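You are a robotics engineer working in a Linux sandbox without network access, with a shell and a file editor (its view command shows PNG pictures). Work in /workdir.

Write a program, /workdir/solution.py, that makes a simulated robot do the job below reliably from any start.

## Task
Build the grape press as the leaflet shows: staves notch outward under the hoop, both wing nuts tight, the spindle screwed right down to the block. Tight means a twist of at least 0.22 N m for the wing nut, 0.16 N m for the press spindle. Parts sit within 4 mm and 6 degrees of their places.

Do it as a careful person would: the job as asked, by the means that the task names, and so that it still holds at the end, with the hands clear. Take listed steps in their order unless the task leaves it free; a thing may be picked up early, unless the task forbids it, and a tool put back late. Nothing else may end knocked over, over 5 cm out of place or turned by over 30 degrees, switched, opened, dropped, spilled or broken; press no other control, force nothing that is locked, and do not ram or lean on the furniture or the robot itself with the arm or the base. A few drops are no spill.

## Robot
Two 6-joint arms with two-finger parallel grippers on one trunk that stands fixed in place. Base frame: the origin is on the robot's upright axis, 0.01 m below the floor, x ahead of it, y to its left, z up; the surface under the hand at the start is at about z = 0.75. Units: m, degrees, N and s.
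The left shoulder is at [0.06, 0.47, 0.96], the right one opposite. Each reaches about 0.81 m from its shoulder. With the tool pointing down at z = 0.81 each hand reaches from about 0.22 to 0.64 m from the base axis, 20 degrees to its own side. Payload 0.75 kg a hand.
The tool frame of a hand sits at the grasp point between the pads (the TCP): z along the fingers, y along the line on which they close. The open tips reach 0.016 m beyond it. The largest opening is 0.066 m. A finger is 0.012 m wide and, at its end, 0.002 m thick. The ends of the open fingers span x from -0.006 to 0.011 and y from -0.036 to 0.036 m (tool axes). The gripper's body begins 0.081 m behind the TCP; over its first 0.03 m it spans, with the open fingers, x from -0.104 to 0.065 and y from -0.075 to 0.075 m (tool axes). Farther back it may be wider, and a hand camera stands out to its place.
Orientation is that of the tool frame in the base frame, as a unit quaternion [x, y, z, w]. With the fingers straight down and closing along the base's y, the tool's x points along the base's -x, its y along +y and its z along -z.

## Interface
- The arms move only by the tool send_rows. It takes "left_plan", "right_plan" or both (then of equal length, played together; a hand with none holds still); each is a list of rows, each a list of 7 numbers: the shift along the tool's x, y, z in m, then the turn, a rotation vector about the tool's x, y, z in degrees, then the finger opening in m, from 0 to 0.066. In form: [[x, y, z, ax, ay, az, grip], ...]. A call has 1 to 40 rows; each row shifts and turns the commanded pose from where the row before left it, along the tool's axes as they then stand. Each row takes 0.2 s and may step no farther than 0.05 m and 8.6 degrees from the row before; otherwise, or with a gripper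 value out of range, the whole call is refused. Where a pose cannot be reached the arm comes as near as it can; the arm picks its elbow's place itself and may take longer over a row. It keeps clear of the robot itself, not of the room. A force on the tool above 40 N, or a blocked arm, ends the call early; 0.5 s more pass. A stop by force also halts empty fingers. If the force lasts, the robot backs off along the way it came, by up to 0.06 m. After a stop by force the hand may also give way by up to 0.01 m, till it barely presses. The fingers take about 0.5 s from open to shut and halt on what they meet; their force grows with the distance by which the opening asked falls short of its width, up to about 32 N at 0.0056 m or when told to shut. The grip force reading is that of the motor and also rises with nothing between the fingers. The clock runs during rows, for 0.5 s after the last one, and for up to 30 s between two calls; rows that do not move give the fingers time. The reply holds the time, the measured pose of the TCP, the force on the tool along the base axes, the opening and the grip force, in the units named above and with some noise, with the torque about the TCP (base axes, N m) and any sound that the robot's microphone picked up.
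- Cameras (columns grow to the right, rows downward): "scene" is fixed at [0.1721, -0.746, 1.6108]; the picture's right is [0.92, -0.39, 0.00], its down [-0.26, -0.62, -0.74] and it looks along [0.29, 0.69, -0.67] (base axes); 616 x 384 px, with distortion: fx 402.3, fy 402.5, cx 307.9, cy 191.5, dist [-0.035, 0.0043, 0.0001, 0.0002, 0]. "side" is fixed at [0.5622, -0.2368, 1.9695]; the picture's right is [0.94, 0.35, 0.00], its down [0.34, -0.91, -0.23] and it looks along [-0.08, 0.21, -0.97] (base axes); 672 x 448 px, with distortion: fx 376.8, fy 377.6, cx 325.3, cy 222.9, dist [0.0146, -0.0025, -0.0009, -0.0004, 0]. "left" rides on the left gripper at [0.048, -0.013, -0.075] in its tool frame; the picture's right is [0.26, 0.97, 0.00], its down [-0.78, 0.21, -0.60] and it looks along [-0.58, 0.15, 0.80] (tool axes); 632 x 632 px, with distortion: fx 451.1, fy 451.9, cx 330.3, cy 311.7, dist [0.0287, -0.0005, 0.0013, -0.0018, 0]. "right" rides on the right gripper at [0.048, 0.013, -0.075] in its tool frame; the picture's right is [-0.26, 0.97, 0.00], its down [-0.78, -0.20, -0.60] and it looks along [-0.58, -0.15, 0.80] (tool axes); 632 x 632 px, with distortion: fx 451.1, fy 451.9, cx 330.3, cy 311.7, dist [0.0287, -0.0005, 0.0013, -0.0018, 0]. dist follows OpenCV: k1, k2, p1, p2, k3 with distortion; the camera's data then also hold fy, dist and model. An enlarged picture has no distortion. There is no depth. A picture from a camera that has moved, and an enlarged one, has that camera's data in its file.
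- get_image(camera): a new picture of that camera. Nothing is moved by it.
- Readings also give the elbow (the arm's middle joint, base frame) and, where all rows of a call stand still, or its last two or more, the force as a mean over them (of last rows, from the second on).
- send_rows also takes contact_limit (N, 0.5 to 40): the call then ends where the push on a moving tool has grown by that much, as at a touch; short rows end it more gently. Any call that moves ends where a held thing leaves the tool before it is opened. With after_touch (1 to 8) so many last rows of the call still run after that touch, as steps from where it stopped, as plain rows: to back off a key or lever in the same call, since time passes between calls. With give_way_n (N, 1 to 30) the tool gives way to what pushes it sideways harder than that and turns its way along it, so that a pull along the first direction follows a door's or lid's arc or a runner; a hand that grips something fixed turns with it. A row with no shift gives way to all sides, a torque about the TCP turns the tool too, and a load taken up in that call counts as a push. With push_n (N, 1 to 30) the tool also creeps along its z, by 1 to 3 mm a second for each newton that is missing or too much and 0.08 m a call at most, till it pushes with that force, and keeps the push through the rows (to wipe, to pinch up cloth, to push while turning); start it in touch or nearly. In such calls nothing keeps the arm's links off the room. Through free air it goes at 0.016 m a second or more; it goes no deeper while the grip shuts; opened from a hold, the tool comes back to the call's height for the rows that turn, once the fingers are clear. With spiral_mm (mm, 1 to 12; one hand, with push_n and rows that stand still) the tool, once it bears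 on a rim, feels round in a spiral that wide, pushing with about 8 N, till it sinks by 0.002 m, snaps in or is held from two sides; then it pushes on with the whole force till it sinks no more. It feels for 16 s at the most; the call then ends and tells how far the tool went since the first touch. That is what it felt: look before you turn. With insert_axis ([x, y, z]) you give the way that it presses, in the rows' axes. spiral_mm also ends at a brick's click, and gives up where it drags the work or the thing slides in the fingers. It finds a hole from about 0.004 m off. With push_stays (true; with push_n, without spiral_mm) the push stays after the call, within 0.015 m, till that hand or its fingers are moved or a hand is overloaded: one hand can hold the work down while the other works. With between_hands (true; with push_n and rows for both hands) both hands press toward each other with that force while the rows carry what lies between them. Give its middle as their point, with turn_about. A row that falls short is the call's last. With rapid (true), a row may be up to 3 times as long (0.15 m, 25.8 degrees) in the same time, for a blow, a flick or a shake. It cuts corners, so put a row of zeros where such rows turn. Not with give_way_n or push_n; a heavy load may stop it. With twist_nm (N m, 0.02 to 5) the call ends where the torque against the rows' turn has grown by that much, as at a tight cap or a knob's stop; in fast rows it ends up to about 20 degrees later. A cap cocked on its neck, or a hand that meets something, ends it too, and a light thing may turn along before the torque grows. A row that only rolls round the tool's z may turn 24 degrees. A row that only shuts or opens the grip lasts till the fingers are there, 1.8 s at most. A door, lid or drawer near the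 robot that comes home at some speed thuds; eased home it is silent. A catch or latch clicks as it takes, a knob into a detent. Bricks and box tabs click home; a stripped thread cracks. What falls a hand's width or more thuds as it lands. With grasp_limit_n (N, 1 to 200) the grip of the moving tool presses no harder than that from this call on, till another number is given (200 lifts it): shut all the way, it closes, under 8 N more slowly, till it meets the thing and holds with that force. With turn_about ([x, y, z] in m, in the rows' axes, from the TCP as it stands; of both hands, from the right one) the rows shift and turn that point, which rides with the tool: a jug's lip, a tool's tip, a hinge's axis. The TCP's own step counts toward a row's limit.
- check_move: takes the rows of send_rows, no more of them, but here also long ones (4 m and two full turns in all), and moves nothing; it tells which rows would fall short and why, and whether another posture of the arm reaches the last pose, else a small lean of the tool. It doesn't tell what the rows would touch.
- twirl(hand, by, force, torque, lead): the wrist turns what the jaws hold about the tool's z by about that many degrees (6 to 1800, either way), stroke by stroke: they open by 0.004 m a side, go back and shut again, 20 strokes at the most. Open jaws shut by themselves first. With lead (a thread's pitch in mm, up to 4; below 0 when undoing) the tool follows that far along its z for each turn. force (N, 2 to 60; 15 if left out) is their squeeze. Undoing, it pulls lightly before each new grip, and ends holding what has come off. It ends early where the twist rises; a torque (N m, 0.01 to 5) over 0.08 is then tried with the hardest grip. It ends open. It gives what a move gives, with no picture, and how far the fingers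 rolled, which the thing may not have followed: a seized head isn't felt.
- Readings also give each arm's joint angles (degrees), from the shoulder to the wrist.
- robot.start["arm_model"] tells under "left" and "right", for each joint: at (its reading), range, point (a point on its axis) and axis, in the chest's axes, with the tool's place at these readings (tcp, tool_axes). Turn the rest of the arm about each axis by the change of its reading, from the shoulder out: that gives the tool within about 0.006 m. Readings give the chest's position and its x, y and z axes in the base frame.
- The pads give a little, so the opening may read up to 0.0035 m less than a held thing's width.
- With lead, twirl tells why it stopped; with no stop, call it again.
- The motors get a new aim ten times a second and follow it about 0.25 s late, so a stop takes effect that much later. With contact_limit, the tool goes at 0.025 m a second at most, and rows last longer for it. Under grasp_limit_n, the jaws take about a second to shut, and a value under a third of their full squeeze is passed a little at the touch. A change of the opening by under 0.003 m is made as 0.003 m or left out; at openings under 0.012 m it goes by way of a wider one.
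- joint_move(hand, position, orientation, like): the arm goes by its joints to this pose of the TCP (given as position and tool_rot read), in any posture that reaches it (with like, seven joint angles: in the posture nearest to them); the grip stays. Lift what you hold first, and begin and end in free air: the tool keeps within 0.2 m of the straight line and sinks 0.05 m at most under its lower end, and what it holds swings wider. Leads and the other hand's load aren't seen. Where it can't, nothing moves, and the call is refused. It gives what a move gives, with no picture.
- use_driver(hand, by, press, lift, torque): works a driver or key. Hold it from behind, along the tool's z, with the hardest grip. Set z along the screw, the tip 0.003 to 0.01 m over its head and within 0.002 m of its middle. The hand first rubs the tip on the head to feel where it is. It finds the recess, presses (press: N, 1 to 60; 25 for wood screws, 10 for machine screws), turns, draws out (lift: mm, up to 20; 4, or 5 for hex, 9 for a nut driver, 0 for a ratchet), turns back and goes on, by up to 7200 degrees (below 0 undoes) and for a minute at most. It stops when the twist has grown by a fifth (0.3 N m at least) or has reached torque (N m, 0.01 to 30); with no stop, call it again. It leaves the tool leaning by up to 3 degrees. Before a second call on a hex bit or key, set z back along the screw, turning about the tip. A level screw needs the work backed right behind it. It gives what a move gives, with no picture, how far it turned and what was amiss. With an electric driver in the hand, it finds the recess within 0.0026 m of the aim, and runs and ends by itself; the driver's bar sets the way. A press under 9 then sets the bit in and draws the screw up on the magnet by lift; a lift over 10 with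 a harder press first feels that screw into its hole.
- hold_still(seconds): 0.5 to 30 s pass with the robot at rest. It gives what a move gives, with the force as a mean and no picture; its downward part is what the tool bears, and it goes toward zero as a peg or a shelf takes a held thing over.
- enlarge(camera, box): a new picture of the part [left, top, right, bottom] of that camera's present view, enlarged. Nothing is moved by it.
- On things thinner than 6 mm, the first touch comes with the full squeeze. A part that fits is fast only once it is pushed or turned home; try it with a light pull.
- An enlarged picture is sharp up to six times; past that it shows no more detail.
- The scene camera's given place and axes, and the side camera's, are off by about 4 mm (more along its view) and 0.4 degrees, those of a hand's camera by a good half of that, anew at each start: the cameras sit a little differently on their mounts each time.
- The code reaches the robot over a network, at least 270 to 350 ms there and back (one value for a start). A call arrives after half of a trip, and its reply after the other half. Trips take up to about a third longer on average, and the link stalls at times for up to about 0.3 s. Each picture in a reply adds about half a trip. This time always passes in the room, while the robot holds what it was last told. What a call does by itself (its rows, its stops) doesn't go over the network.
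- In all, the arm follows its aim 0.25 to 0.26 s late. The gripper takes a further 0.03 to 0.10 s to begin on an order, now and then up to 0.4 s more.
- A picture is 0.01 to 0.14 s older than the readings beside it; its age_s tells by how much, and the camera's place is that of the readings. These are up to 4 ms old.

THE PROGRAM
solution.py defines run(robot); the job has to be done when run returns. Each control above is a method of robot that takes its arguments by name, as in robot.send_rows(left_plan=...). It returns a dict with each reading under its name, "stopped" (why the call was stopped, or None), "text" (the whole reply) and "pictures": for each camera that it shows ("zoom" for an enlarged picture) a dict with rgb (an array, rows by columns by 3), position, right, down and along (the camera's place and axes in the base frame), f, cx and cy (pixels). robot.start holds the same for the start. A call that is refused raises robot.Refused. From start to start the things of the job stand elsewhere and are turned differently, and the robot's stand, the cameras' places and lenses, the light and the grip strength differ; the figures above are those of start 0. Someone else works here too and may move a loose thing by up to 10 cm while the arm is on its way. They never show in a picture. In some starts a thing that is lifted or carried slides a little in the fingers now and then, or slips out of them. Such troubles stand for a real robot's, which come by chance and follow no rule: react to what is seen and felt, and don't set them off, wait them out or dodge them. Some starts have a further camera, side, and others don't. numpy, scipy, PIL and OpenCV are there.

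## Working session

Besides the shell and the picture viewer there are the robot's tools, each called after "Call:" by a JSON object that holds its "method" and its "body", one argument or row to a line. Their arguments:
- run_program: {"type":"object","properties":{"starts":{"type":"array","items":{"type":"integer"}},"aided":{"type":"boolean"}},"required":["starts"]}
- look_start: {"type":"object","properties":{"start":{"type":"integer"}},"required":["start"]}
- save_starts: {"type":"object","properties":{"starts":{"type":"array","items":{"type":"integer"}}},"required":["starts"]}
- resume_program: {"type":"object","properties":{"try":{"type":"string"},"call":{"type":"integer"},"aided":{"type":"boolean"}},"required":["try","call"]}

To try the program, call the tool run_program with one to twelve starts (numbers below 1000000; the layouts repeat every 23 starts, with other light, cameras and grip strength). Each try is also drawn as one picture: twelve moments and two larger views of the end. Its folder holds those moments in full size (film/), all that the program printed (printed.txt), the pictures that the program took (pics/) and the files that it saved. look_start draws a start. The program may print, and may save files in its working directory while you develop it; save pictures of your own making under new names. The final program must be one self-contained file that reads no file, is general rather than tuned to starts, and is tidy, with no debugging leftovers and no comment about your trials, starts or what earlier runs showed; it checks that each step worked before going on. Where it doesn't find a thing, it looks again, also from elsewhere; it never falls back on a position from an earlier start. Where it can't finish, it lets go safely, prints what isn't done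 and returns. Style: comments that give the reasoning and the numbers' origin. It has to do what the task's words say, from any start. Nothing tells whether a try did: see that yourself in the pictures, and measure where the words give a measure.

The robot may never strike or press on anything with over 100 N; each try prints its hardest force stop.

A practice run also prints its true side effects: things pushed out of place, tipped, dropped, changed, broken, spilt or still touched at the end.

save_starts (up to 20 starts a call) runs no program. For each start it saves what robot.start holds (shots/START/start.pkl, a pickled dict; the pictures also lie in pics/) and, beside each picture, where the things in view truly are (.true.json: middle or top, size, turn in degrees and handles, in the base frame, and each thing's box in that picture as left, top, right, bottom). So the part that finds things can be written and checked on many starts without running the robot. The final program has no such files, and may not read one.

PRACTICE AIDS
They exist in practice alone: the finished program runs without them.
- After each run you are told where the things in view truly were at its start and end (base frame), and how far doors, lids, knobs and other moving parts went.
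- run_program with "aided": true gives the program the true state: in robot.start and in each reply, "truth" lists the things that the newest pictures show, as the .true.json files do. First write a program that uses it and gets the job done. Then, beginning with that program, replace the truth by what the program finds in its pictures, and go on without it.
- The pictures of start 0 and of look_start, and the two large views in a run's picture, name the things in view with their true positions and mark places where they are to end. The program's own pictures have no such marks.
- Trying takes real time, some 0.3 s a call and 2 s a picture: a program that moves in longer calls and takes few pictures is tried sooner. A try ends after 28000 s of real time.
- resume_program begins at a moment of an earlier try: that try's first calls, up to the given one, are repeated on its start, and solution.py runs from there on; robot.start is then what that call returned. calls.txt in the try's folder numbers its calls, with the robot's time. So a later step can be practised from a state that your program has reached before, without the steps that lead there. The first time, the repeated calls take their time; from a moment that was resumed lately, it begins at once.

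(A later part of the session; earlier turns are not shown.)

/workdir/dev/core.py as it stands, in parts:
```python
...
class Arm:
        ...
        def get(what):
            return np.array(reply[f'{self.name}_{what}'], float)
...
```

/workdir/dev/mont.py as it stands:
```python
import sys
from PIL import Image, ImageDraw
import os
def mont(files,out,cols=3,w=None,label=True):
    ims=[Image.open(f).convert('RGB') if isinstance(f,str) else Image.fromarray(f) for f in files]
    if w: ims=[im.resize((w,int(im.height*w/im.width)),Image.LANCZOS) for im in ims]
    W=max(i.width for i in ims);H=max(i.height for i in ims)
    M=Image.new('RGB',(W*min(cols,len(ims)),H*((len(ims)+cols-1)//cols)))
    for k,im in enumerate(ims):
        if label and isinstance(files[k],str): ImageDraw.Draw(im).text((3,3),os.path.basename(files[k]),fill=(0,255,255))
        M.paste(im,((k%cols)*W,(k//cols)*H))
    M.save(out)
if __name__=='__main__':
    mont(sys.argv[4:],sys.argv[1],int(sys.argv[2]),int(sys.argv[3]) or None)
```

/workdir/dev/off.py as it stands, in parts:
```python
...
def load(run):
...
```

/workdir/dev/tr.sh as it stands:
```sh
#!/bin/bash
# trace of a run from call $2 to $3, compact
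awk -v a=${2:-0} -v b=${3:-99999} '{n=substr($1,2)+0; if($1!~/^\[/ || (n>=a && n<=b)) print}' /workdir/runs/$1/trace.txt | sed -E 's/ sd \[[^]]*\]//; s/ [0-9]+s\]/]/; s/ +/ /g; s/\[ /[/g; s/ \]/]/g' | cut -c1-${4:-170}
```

Call:
{"method": "run_program", "body": {
  "starts": [54,55,56,58,59,60,61],
  "aided": true
}}

```text
start 54: the program ran to its end; ended at 2870 s after 1319 calls; force stops 0; side effects: none; picture: runs/059_start54/film.png
truly, at the start (base frame, m): oak stave middle [0.429, 0.303, 0.78], turned -175.0 degrees; oak stave middle [0.458, 0.253, 0.78], turned -179.0 degrees; oak stave middle [0.293, 0.098, 0.78], turned 29.0 degrees; oak stave middle [0.411, 0.098, 0.78], turned -119.0 degrees; oak stave middle [0.596, 0.341, 0.78], turned -177.0 degrees; oak stave middle [0.548, 0.255, 0.78], turned -179.0 degrees; oak stave middle [0.549, 0.19, 0.78], turned -179.0 degrees; oak stave middle [0.627, 0.102, 0.78], turned -71.0 degrees; iron hoop middle [0.659, 0.215, 0.74], turned 1.0 degrees; pressing plate middle [0.251, -0.416, 0.753], turned 116.0 degrees; pressing block middle [0.426, -0.313, 0.775], turned -88.0 degrees; press beam middle [0.69, -0.339, 0.744], turned -95.0 degrees; wing nut middle [0.379, -0.435, 0.744], turned 113.0 degrees; wing nut middle [0.442, -0.486, 0.744], turned 31.0 degrees; press spindle middle [0.597, -0.374, 0.75], turned 89.0 degrees
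truly, at the end (base frame, m): oak stave middle [0.472, -0.127, 0.816], turned -133.0 degrees; oak stave middle [0.455, -0.09, 0.816], turned -178.0 degrees; oak stave middle [0.511, -0.143, 0.816], turned -88.0 degrees; oak stave middle [0.509, -0.033, 0.816], turned 90.0 degrees; oak stave middle [0.563, -0.087, 0.816], turned 1.0 degrees; oak stave middle [0.547, -0.049, 0.816], turned 46.0 degrees; oak stave middle [0.47, -0.05, 0.816], turned 136.0 degrees; oak stave middle [0.548, -0.124, 0.817], turned -44.0 degrees; iron hoop middle [0.507, -0.088, 0.858], turned -85.0 degrees; pressing plate middle [0.51, -0.085, 0.807], turned 45.0 degrees; pressing block middle [0.51, -0.085, 0.841], turned -72.0 degrees; press beam middle [0.511, -0.087, 0.909], turned -89.0 degrees; wing nut middle [0.512, -0.193, 0.925], turned -123.0 degrees; wing nut middle [0.508, 0.017, 0.925], turned 42.0 degrees; press spindle middle [0.511, -0.087, 0.925], turned -178.0 degrees
lost oak stave 147
lost oak stave 316
lost iron hoop 646
lost iron hoop 695
lost iron hoop 718
The press is built.

start 55: the program ran to its end; ended at 3407 s after 1606 calls; force stops 0; side effects: none; picture: runs/059_start55/film.png
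truly, at the start (base frame, m): oak stave middle [0.449, 0.428, 0.781], turned -70.0 degrees; oak stave middle [0.45, 0.325, 0.781], turned -176.0 degrees; oak stave middle [0.323, 0.195, 0.781], turned 117.0 degrees; oak stave middle [0.327, 0.09, 0.781], turned -102.0 degrees; oak stave middle [0.575, 0.451, 0.781], turned -11.0 degrees; oak stave middle [0.54, 0.331, 0.781], turned -176.0 degrees; oak stave middle [0.544, 0.266, 0.781], turned -176.0 degrees; oak stave middle [0.548, 0.201, 0.781], turned -176.0 degrees; iron hoop middle [0.667, 0.343, 0.74], turned 96.0 degrees; pressing plate middle [0.349, -0.121, 0.754], turned -97.0 degrees; pressing block middle [0.618, -0.254, 0.776], turned 16.0 degrees; press beam middle [0.766, -0.376, 0.744], turned 24.0 degrees; wing nut middle [0.446, -0.207, 0.745], turned -132.0 degrees; wing nut middle [0.397, -0.326, 0.745], turned -60.0 degrees; press spindle middle [0.493, -0.309, 0.751], turned 174.0 degrees
truly, at the end (base frame, m): oak stave middle [0.558, -0.05, 0.817], turned -41.0 degrees; oak stave middle [0.461, -0.017, 0.817], turned -177.0 degrees; oak stave middle [0.513, 0.04, 0.817], turned 93.0 degrees; oak stave middle [0.52, -0.069, 0.817], turned -87.0 degrees; oak stave middle [0.571, -0.011, 0.817], turned 4.0 degrees; oak stave middle [0.553, 0.027, 0.817], turned 49.0 degrees; oak stave middle [0.48, -0.056, 0.817], turned -132.0 degrees; oak stave middle [0.478, 0.021, 0.817], turned 139.0 degrees; iron hoop middle [0.517, -0.016, 0.858], turned 92.0 degrees; pressing plate middle [0.517, -0.011, 0.808], turned -70.0 degrees; pressing block middle [0.517, -0.011, 0.842], turned 99.0 degrees; press beam middle [0.517, -0.014, 0.909], turned 93.0 degrees; wing nut middle [0.523, -0.119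, 0.926], turned -137.0 degrees; wing nut middle [0.51, 0.091, 0.926], turned 164.0 degrees; press spindle middle [0.517, -0.014, 0.926], turned -36.0 degrees
lost iron hoop 542
lost iron hoop 574
lost iron hoop 608
lost iron hoop 708
lost iron hoop 744
lost iron hoop 799
lost iron hoop 832
lost iron hoop 883
lost iron hoop 921
lost iron hoop 978
The press is built.

start 56: the program ran to its end; ended at 2461 s after 1139 calls; force stops 1, the hardest at 40 N; side effects: none; picture: runs/059_start56/film.png
truly, at the start (base frame, m): oak stave middle [0.334, 0.328, 0.795], turned -74.0 degrees; oak stave middle [0.495, 0.38, 0.795], turned 174.0 degrees; oak stave middle [0.408, 0.4, 0.795], turned -131.0 degrees; oak stave middle [0.34, 0.232, 0.795], turned -130.0 degrees; oak stave middle [0.504, 0.527, 0.795], turned 97.0 degrees; oak stave middle [0.585, 0.371, 0.795], turned 174.0 degrees; oak stave middle [0.578, 0.307, 0.795], turned 174.0 degrees; oak stave middle [0.469, 0.187, 0.795], turned 59.0 degrees; iron hoop middle [0.732, 0.341, 0.755], turned -20.0 degrees; pressing plate middle [0.238, -0.28, 0.768], turned -28.0 degrees; pressing block middle [0.507, -0.147, 0.79], turned -17.0 degrees; press beam middle [0.644, -0.286, 0.759], turned 151.0 degrees; wing nut middle [0.368, -0.264, 0.759], turned -60.0 degrees; wing nut middle [0.41, -0.372, 0.759], turned 50.0 degrees; press spindle middle [0.462, -0.236, 0.765], turned 23.0 degrees
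truly, at the end (base frame, m): oak stave middle [0.54, -0.007, 0.831], turned -51.0 degrees; oak stave middle [0.512, 0.09, 0.831], turned 85.0 degrees; oak stave middle [0.452, 0.041, 0.831], turned 175.0 degrees; oak stave middle [0.56, 0.03, 0.831], turned -6.0 degrees; oak stave middle [0.471, 0.077, 0.831], turned 128.0 degrees; oak stave middle [0.501, -0.02, 0.831], turned -95.0 degrees; oak stave middle [0.464, 0.0, 0.831], turned -141.0 degrees; oak stave middle [0.548, 0.07, 0.831], turned 38.0 degrees; iron hoop middle [0.504, 0.036, 0.872], turned -97.0 degrees; pressing plate middle [0.507, 0.038, 0.822], turned -165.0 degrees; pressing block middle [0.507, 0.038, 0.856], turned -97.0 degrees; press beam middle [0.507, 0.036, 0.924], turned -96.0 degrees; wing nut middle [0.496, -0.069, 0.94], turned 82.0 degrees; wing nut middle [0.516, 0.14, 0.94], turned -36.0 degrees; press spindle middle [0.507, 0.036, 0.94], turned -156.0 degrees
no side camera
The press is built.

start 58: the program ran to its end; ended at 2954 s after 1260 calls; force stops 0; side effects: none; picture: runs/059_start58/film.png
truly, at the start (base frame, m): oak stave middle [0.329, 0.242, 0.785], turned 89.0 degrees; oak stave middle [0.43, 0.295, 0.785], turned -110.0 degrees; oak stave middle [0.294, 0.102, 0.785], turned -93.0 degrees; oak stave middle [0.49, 0.125, 0.785], turned 179.0 degrees; oak stave middle [0.555, 0.4, 0.785], turned -156.0 degrees; oak stave middle [0.582, 0.253, 0.785], turned 179.0 degrees; oak stave middle [0.581, 0.188, 0.785], turned 179.0 degrees; oak stave middle [0.448, 0.091, 0.785], turned 159.0 degrees; iron hoop middle [0.719, 0.242, 0.744], turned -9.0 degrees; pressing plate middle [0.505, -0.338, 0.758], turned 81.0 degrees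; pressing block middle [0.655, -0.247, 0.78], turned 63.0 degrees; press beam middle [0.636, -0.487, 0.748], turned -83.0 degrees; wing nut middle [0.377, -0.321, 0.749], turned 99.0 degrees; wing nut middle [0.317, -0.35, 0.749], turned -6.0 degrees; press spindle middle [0.53, -0.448, 0.755], turned 106.0 degrees
truly, at the end (base frame, m): oak stave middle [0.476, -0.087, 0.821], turned 180.0 degrees; oak stave middle [0.493, -0.049, 0.821], turned 134.0 degrees; oak stave middle [0.492, -0.127, 0.821], turned -136.0 degrees; oak stave middle [0.57, -0.051, 0.821], turned 44.0 degrees; oak stave middle [0.585, -0.089, 0.821], turned -1.0 degrees; oak stave middle [0.569, -0.128, 0.821], turned -46.0 degrees; oak stave middle [0.532, -0.033, 0.821], turned 88.0 degrees; oak stave middle [0.53, -0.142, 0.821], turned -91.0 degrees; iron hoop middle [0.529, -0.088, 0.861], turned -93.0 degrees; pressing plate middle [0.533, -0.086, 0.812], turned 125.0 degrees; pressing block middle [0.533, -0.086, 0.846], turned 62.0 degrees; press beam middle [0.531, -0.088, 0.913], turned -91.0 degrees; wing nut middle [0.529, -0.194, 0.93], turned -150.0 degrees; wing nut middle [0.533, 0.016, 0.93], turned -123.0 degrees; press spindle middle [0.531, -0.088, 0.93], turned -171.0 degrees
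no side camera
lost oak stave 308
The press is built.

start 59: the program ran to its end; ended at 4481 s after 2127 calls; force stops 1, the hardest at 40 N; side effects: none; picture: runs/059_start59/film.png
truly, at the start (base frame, m): oak stave middle [0.308, 0.388, 0.796], turned 118.0 degrees; oak stave middle [0.421, 0.319, 0.796], turned -176.0 degrees; oak stave middle [0.352, 0.303, 0.796], turned 153.0 degrees; oak stave middle [0.43, 0.189, 0.796], turned -176.0 degrees; oak stave middle [0.524, 0.436, 0.796], turned 28.0 degrees; oak stave middle [0.511, 0.325, 0.796], turned -176.0 degrees; oak stave middle [0.515, 0.261, 0.796], turned -176.0 degrees; oak stave middle [0.495, 0.152, 0.796], turned 70.0 degrees; iron hoop middle [0.683, 0.298, 0.756], turned -29.0 degrees; pressing plate middle [0.397, -0.207, 0.769], turned -27.0 degrees; pressing block middle [0.639, -0.106, 0.791], turned 154.0 degrees; press beam middle [0.688, -0.31, 0.76], turned -86.0 degrees; wing nut middle [0.28, -0.227, 0.76], turned -108.0 degrees; wing nut middle [0.471, -0.402, 0.76], turned -1.0 degrees; press spindle middle [0.537, -0.277, 0.766], turned -91.0 degrees
truly, at the end (base frame, m): oak stave middle [0.435, -0.024, 0.832], turned -176.0 degrees; oak stave middle [0.527, 0.022, 0.832], turned 49.0 degrees; oak stave middle [0.454, -0.062, 0.832], turned -132.0 degrees; oak stave middle [0.45, 0.016, 0.832], turned 139.0 degrees; oak stave middle [0.517, -0.103, 0.804], turned -57.0 degrees; oak stave middle [0.545, -0.015, 0.832], turned 4.0 degrees; oak stave middle [0.487, 0.035, 0.832], turned 93.0 degrees; oak stave middle [0.533, -0.055, 0.832], turned -41.0 degrees; iron hoop middle [0.489, -0.02, 0.873], turned -87.0 degrees; pressing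 plate middle [0.491, -0.018, 0.823], turned -10.0 degrees; pressing block middle [0.492, -0.018, 0.857], turned -130.0 degrees; press beam middle [0.491, -0.02, 0.925], turned -86.0 degrees; wing nut middle [0.483, 0.085, 0.941], turned -31.0 degrees; wing nut middle [0.499, -0.124, 0.941], turned 57.0 degrees; press spindle middle [0.491, -0.02, 0.941], turned 173.0 degrees
no side camera
lost iron hoop 645
lost iron hoop 690
lost iron hoop 712
lost iron hoop 733
lost iron hoop 760
lost iron hoop 791
lost iron hoop 836
lost iron hoop 861
lost iron hoop 906
lost pressing block 988
lost pressing block 1073
lost pressing block 1154
lost pressing block 1242
lost pressing block 1324
lost pressing block 1403
lost pressing block 1498
The press is built.

start 60: the program ran to its end; ended at 3409 s after 1514 calls; force stops 0; side effects: none; picture: runs/059_start60/film.png
truly, at the start (base frame, m): oak stave middle [0.622, 0.363, 0.789], turned 23.0 degrees; oak stave middle [0.457, 0.31, 0.789], turned -19.0 degrees; oak stave middle [0.366, 0.226, 0.789], turned -21.0 degrees; oak stave middle [0.397, 0.072, 0.789], turned 169.0 degrees; oak stave middle [0.58, 0.35, 0.789], turned 176.0 degrees; oak stave middle [0.576, 0.285, 0.789], turned 176.0 degrees; oak stave middle [0.572, 0.221, 0.789], turned 176.0 degrees; oak stave middle [0.644, 0.062, 0.789], turned 66.0 degrees; iron hoop middle [0.722, 0.248, 0.749], turned 7.0 degrees; pressing plate middle [0.311, -0.179, 0.762], turned 165.0 degrees; pressing block middle [0.522, -0.276, 0.784], turned 52.0 degrees; press beam middle [0.689, -0.394, 0.753], turned 37.0 degrees; wing nut middle [0.382, -0.393, 0.753], turned -115.0 degrees; wing nut middle [0.308, -0.37, 0.753], turned 6.0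 degrees; press spindle middle [0.487, -0.385, 0.759], turned -151.0 degrees; copper coil middle [0.521, 0.998, 0.803], turned -94.0 degrees
truly, at the end (base frame, m): oak stave middle [0.513, -0.001, 0.826], turned 86.0 degrees; oak stave middle [0.455, -0.05, 0.826], turned 177.0 degrees; oak stave middle [0.545, -0.094, 0.826], turned -48.0 degrees; oak stave middle [0.474, -0.013, 0.826], turned 131.0 degrees; oak stave middle [0.563, -0.057, 0.826], turned -4.0 degrees; oak stave middle [0.469, -0.09, 0.825], turned -139.0 degrees; oak stave middle [0.55, -0.018, 0.825], turned 40.0 degrees; oak stave middle [0.506, -0.109, 0.825], turned -92.0 degrees; iron hoop middle [0.507, -0.053, 0.866], turned -90.0 degrees; pressing plate middle [0.512, -0.052, 0.816], turned 10.0 degrees; pressing block middle [0.512, -0.051, 0.85], turned -64.0 degrees; press beam middle [0.51, -0.053, 0.918], turned 86.0 degrees; wing nut middle [0.503, -0.158, 0.934], turned -84.0 degrees; wing nut middle [0.516, 0.051, 0.934], turned 161.0 degrees; press spindle middle [0.51, -0.053, 0.935], turned -94.0 degrees
lost oak stave 477
lost iron hoop 696
lost iron hoop 718
lost iron hoop 757
lost iron hoop 811
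lost iron hoop 845
lost iron hoop 881
The press is built.

start 61: the program ran to its end; ended at 2906 s after 1245 calls; force stops 1, the hardest at 40 N; side effects: none; picture: runs/059_start61/film.png
truly, at the start (base frame, m): oak stave middle [0.367, 0.232, 0.782], turned 96.0 degrees; oak stave middle [0.522, 0.309, 0.782], turned 178.0 degrees; oak stave middle [0.37, 0.18, 0.782], turned -179.0 degrees; oak stave middle [0.303, 0.064, 0.782], turned -111.0 degrees; oak stave middle [0.596, 0.407, 0.782], turned 88.0 degrees; oak stave middle [0.612, 0.306, 0.782], turned 178.0 degrees; oak stave middle [0.61, 0.241, 0.782], turned 178.0 degrees; oak stave middle [0.548, 0.112, 0.782], turned 58.0 degrees; iron hoop middle [0.721, 0.295, 0.742], turned 17.0 degrees; pressing plate middle [0.512, -0.232, 0.755], turned 17.0 degrees; pressing block middle [0.619, -0.293, 0.777], turned 162.0 degrees; press beam middle [0.764, -0.451, 0.746], turned 81.0 degrees; wing nut middle [0.349, -0.427, 0.746], turned -152.0 degrees; wing nut middle [0.596, -0.455, 0.746], turned -118.0 degrees; press spindle middle [0.544, -0.362, 0.752], turned -87.0 degrees
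truly, at the end (base frame, m): oak stave middle [0.559, 0.02, 0.818], turned 88.0 degrees; oak stave middle [0.556, -0.09, 0.818], turned -91.0 degrees; oak stave middle [0.518, -0.072, 0.818], turned -137.0 degrees; oak stave middle [0.595, -0.075, 0.818], turned -47.0 degrees; oak stave middle [0.521, 0.004, 0.819], turned 134.0 degrees; oak stave middle [0.505, -0.033, 0.819], turned 178.0 degrees; oak stave middle [0.612, -0.037, 0.818], turned -2.0 degrees; oak stave middle [0.598, 0.003, 0.818], turned 44.0 degrees; iron hoop middle [0.559, -0.035, 0.86], turned 17.0 degrees; pressing plate middle [0.558, -0.033, 0.809], turned -49.0 degrees; pressing block middle [0.558, -0.033, 0.843], turned -127.0 degrees; press beam middle [0.557, -0.034, 0.911], turned 88.0 degrees; wing nut middle [0.56, 0.07, 0.927], turned 167.0 degrees; wing nut middle [0.555, -0.14, 0.927], turned -141.0 degrees; press spindle middle [0.557, -0.034, 0.927], turned -102.0 degrees
no side camera
The press is built.
```

```bash
cd /workdir && dev/tr.sh 059_start55 520 625 130 | grep -E "TAKE|PUT|misfit|LEFT|LOST|FOUND|grip|lower"; echo; dev/tr.sh 059_start61 560 720 130 | grep -E "TAKE|PUT|misfit|LEFT|LOST|FOUND|!" | tail -22; cat > dev/t1.py <<'EOF'
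from off import *
L=pickle.load(open(f'/workdir/runs/{sys.argv[1]}/log.pkl','rb'));last=None
for n,k,q,i in L:
    t=[(t['centre'],t['yaw'],t['tilt']) for t in q.get('truth') or [] if t['name']=='iron hoop']
    if t and int(sys.argv[2])<i<int(sys.argv[3]) and (last is None or abs(t[0][1]-last[1])>2 or abs(t[0][0][2]-last[0][2])>.0015): print(i,t[0]);last=t[0]
EOF
dev/py t1.py 059_start61 600 2000 | tail -12;  dev/py t1.py 059_start55 530 580
```

```text
[521] grip 0 gap 5.7
[523] PUT iron hoop [0. 0. 125. 0. -0.] gap 6.0
[532] lower [-1. 0.6 -4.9 0.2 0.3 -0.1]
[533] lower [-0.1 -0.4 0.2 -0.1 0.1 -0.]
[536] misfit [0.8 0.1 0.3 0.]
[538] grip 21.5 gap 22.0
[542] LEFT [2.7 2.9 118. 2.7 1.]
[542] LOST iron hoop [2.7 2.9 118. 2.7 1.] []
[554] FOUND iron hoop [2.6 3.1 117.3 3.1 0.8] ([0.519, -0.01, 0.857], 95.0, 3, [0.845, 0.87])
[558] TAKE iron hoop right 4.1 swivel 0 [-23.1 -55.8 8.] tilt 37 cost 3.1 final True at [1.5 3.4 117.9 3.4 0.8] ([0.519, -0.01, 0.
[566] grip 0 gap 12.3
[567] grip 18.1 gap 18.2
[569] grip 0 gap 11.2
[573] PUT iron hoop [0. 0. 125. 0. -0.] gap 5.0
[574] LOST iron hoop [-1.2 -4.6 190.7 17.6 -2.9] ['put', 'hover', 'drive', 'travel', 'follow', 'send']
[586] FOUND iron hoop [-11.3 -23.3 104.1 51.6 -7.] ([0.504, -0.043, 0.841], 112.0, 52, [0.759, 0.924])
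[590] TAKE iron hoop right 4.1 swivel 0 [-23.1 55.8 8.] tilt 40 cost 16.1 final False at [-11.9 -24.2 104.8 52.1 -7.9] ([0.504, -0
[608] LOST iron hoop [-9.1 -23.3 100.9 49.5 -9.8] ['fetch', 'take']
[620] FOUND iron hoop [-20.5 -31.6 93.9 54.3 -21.3] ([0.493, -0.051, 0.831], 97.0, 55, [0.745, 0.917])
[624] TAKE iron hoop right 4.1 swivel 0 [-58.4 15.6 8.] tilt 54 cost 16.8 final False at [-21.5 -31.5 94.9 54.5 -26.1] ([0.493, -0

[560] PUT iron hoop [0. 0. 125. 0. -0.] gap 5.5
[573] misfit [1. -1.3 1.4 1.2]
[578] LEFT [1.5 -0. 118.5 1.3 3.5]
[583] TAKE pressing block right 45.6 swivel 0 [-0. 0. 68.] tilt 38 cost 0.5 final True at [68.7 -255.8 0.5 0.2 3.4] ([0.619, -0.29
[593] PUT pressing block [0.1 0.8 65.4 0. 75.] gap 44.8
[605] misfit [1.4 0.9 0.5 0.]
[610] LEFT [-1.2 1.4 66.3 0.7 77.5]
[613] TAKE press beam right 32 swivel 0 [0. 0. 20.5] tilt 45 cost 23.6 final True at [219.2 -410.6 -0.1 0.3 172.7] ([0.764, -0.451
[622] PUT press beam [0. 0. 165.3 0. 180.] gap 30.7
[635] misfit [1. 0.6 0.3 0.1]
[640] LEFT [-0.3 1.1 165. 0.2 179.6]
[643] TAKE wing nut right 19.4 swivel 0 [0. 0. 7.] tilt 38 cost 0.9 final True at [51.8 -418.9 0.6 0. 64.] ([0.596, -0.455, 0.746]
[670] misfit [0.2 -0.2 0.7 59.2]
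601 ([0.559, -0.035, 0.86], 17.0, 1)
531 ([0.516, -0.014, 0.873], 94.0, 0)
532 ([0.515, -0.014, 0.866], 93.0, 1)
538 ([0.519, -0.01, 0.857], 95.0, 3)
570 ([0.514, -0.014, 0.878], 99.0, 19)
574 ([0.504, -0.043, 0.841], 112.0, 52)
```

```bash
cd /workdir && for s in 54 55 56 58 59 60 61; do echo == $s; dev/tr.sh 059_start$s 0 1000 130 | awk '/TAKE iron/{t=$5" "$9" "$10" "$11" t"$13} /PUT iron/{p=$9} /PUT/{h=($3=="iron")} /misfit/{m=$3" "$4" "$5} /LEFT/&&h{print t,p,m,"->",$3,$4,$5,$6,$7}'; done
```

```text
== 54
right [-15.6 -58.4 8.] t23 0.] [0.6 -1.3 0.4 -> [-3.4 -3.1 117.3 0.6 2.2]
== 55
left [-55.8 -23.1 8.] t38 -0.] [0.8 0.1 0.3 -> [2.7 2.9 118. 2.7 1.]
right [-23.1 -55.8 8.] t30 -0.] [0.8 -0.2 0.1 -> [2.3 -4.9 116.4 3.8 0.6]
right [52.4 -30.2 8.] t33 180.] [1.7 -0.2 0.1 -> [3.4 1.9 117.8 3.9 179.4]
right [55.8 -23.1 8.] t35 180.] [1.2 0.4 0.2 -> [4.9 -1.8 115.7 2.7 -179.4]
right [52.4 -30.2 8.] t35 180.] [1.7 -2.4 0.4 -> [0.8 -1. 113.7 3.7 -175.4]
== 56
left [-55.8 -23.1 8.] t30 -0.] [0.2 0.4 0.8 -> [-1.9 -0.2 116.7 0.7 -1.2]
== 58
right [-15.6 -58.4 8.] t23 0.] [0.5 0. 0.2 -> [-2.7 0.3 117. 0.9 -2.]
== 59
left [-58.4 15.6 8.] t31 -0.] [1. -0.9 0.4 -> [-4.2 -1.7 117.8 4.6 -0.2]
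left [36.8 48. 8.] t11 -0.] [1.5 1.8 0.2 -> [-3.6 1.4 118. 0.7 -0.4]
right [15.6 58.4 8.] t23 180.] [0.6 -3.3 1. -> [-1.2 3.7 115.5 2.3 178.2]
== 60
left [-55.8 -23.1 8.] t45 -0.] [1.4 0.8 0.5 -> [-3.2 -1.2 117.7 3.9 -0.]
right [-42.7 42.7 8.] t34 180.] [1.1 -1.8 0.1 -> [-1.9 -3.3 117.5 1.7 -179.7]
== 61
left [-55.8 -23.1 8.] t45 -0.] [1. -1.3 1.4 -> [1.5 -0. 118.5 1.3 3.5]
```

```bash
cd /workdir; ls; ls src dev; wc src/*; ls /tmp/src_bak13; for f in src/*.py; do diff $f /tmp/src_bak13/$(basename $f); done
```

```text
dev
pics
runs
shots
solution.py
src
start0
dev:
b.sh
base0.py
build.py
core.py
dm.py
drytest.py
ed.py
findtest.py
g0.py
holdtest.py
hull.npz
kin.py
layouts.pkl
lying.pkl
mont.py
off.py
plantest.py
pv.py
py
stands.pkl
stands.py
sum.sh
sv.sh
svtest.py
t1.py
t2.py
td.sh
tools.py
tr.sh
v0.py
x1.py
x2.py
x3.py

src:
p1_shapes.py
p2_vision.py
p3_arm.py
p4_plan.py
p5_find.py
p6_job.py
p7_screw.py
p8_run.py
   383   2570  18762 src/p1_shapes.py
   341   2517  19668 src/p2_vision.py
   323   2318  17960 src/p3_arm.py
   401   3176  24596 src/p4_plan.py
   259   1770  15035 src/p5_find.py
   256   1611  13776 src/p6_job.py
   152   1046   8457 src/p7_screw.py
   118    566   5406 src/p8_run.py
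  2233  15574 123660 total
p1_shapes.py
p2_vision.py
p3_arm.py
p4_plan.py
p5_find.py
p6_job.py
p7_screw.py
p8_run.py
325,328c325,326
<             180, GREY, [Pinch(60.45 * way + 8 * Z, way, 4.1) for way in apply(yaw(np.arange(0, 360, 7.5)), X)]
<             # Held by a lug, it may droop in a weak grip.
<             + [Pinch((side * x, 0, z), Y, 7.8, cost) for side in (-1, 1) for x, z, cost in ((72, 7, 12), (77, 9, 20))],
<             kg=0.2)
---
>             180, GREY, [Pinch((side * x, 0, z), Y, 7.8, cost) for side in (-1, 1) for x, z, cost in ((73, 7, 0), (77, 9, 8))]
>             + [Pinch(60.45 * way + 7 * Z, way, 4.1) for way in apply(yaw(np.arange(0, 360, 7.5)), X)], kg=0.2)
10c10
< TABLE_EDGE, TABLE_SIDE = 230, 540  # a thing is on the table from this x on, and this far to either side of the press
---
> TABLE_SIDE = 540  # this far to either side of the press, a thing is well on the table
48,52d47
< def exposure(places):
<     """The cost of handling things near the table's edge: a stave that slips bounces as far as 150 mm."""
<     return np.maximum(TABLE_EDGE + 170 - places[..., 0], 0) / 25
< 
< 
235c230
<         cost = crowding(gaps[0] / 3) + crowding(gaps[1] + 30) * 50 + exposure(places - size * X)
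---
>         cost = crowding(gaps[0] / 3) + crowding(gaps[1] + 30) * 50 + np.maximum(240 + size - places[:, 0], 0) / 10
266d260
<         cost[1:] += exposure(place_of(poses[1:]))[:, None, None] / 2
345c339
<             if np.diff(poses[:, 2, 3]).max() < 3 and ends[1] > min(ends[0], TABLE_EDGE + 20):
---
>             if np.diff(poses[:, 2, 3]).max() < 3 and ends[1] > min(ends[0], 250):
248,249c248,249
<     def leave(self, arm, fall=0):
<         """Let go of a thing so high above its seat, and see how it sits then."""
---
>     def leave(self, arm):
>         """Let go of a thing in its seat, and see how it sits then."""
252d251
<         thing.pose = above(thing.pose, -fall)
17,21c17,18
<     def install(self, kind, seats, depth, seat_costs=0, fall=0):
<         """Get a thing of a kind into one of the seats, which are so deep, whatever gets moved or slips.
< 
<         fall: how far it has to slide down by itself, because the fingers can't follow.
<         """
---
>     def install(self, kind, seats, depth, seat_costs=0):
>         """Get a thing of a kind into one of the seats, which are so deep, whatever gets moved or slips."""
31c28
<                 carry = self.fetch(kind, above(seats, fall), seat_costs)
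---
>                 carry = self.fetch(kind, seats, seat_costs)
34c31
<                 if not (self.start_nut(arm, carry.target) if kind is NUT else self.put(arm, carry.target, depth - fall)):
---
>                 if not (self.start_nut(arm, carry.target) if kind is NUT else self.put(arm, carry.target, depth)):
39,40c36,37
<                     self.leave(arm, fall)
<                     if not sits(thing, above(carry.target, -fall)):
---
>                     self.leave(arm)
>                     if not sits(thing, carry.target):
76,77c73
<         # A finger on the inside of its wall meets the staves' tops.
<         self.install(HOOP, self.upright((POCKET_FLOOR + STAVE_STEP) * Z, 180), STAVE_HIGH - STAVE_STEP, fall=8)
---
>         self.install(HOOP, self.upright((POCKET_FLOOR + STAVE_STEP) * Z, 180), STAVE_HIGH - STAVE_STEP)
```

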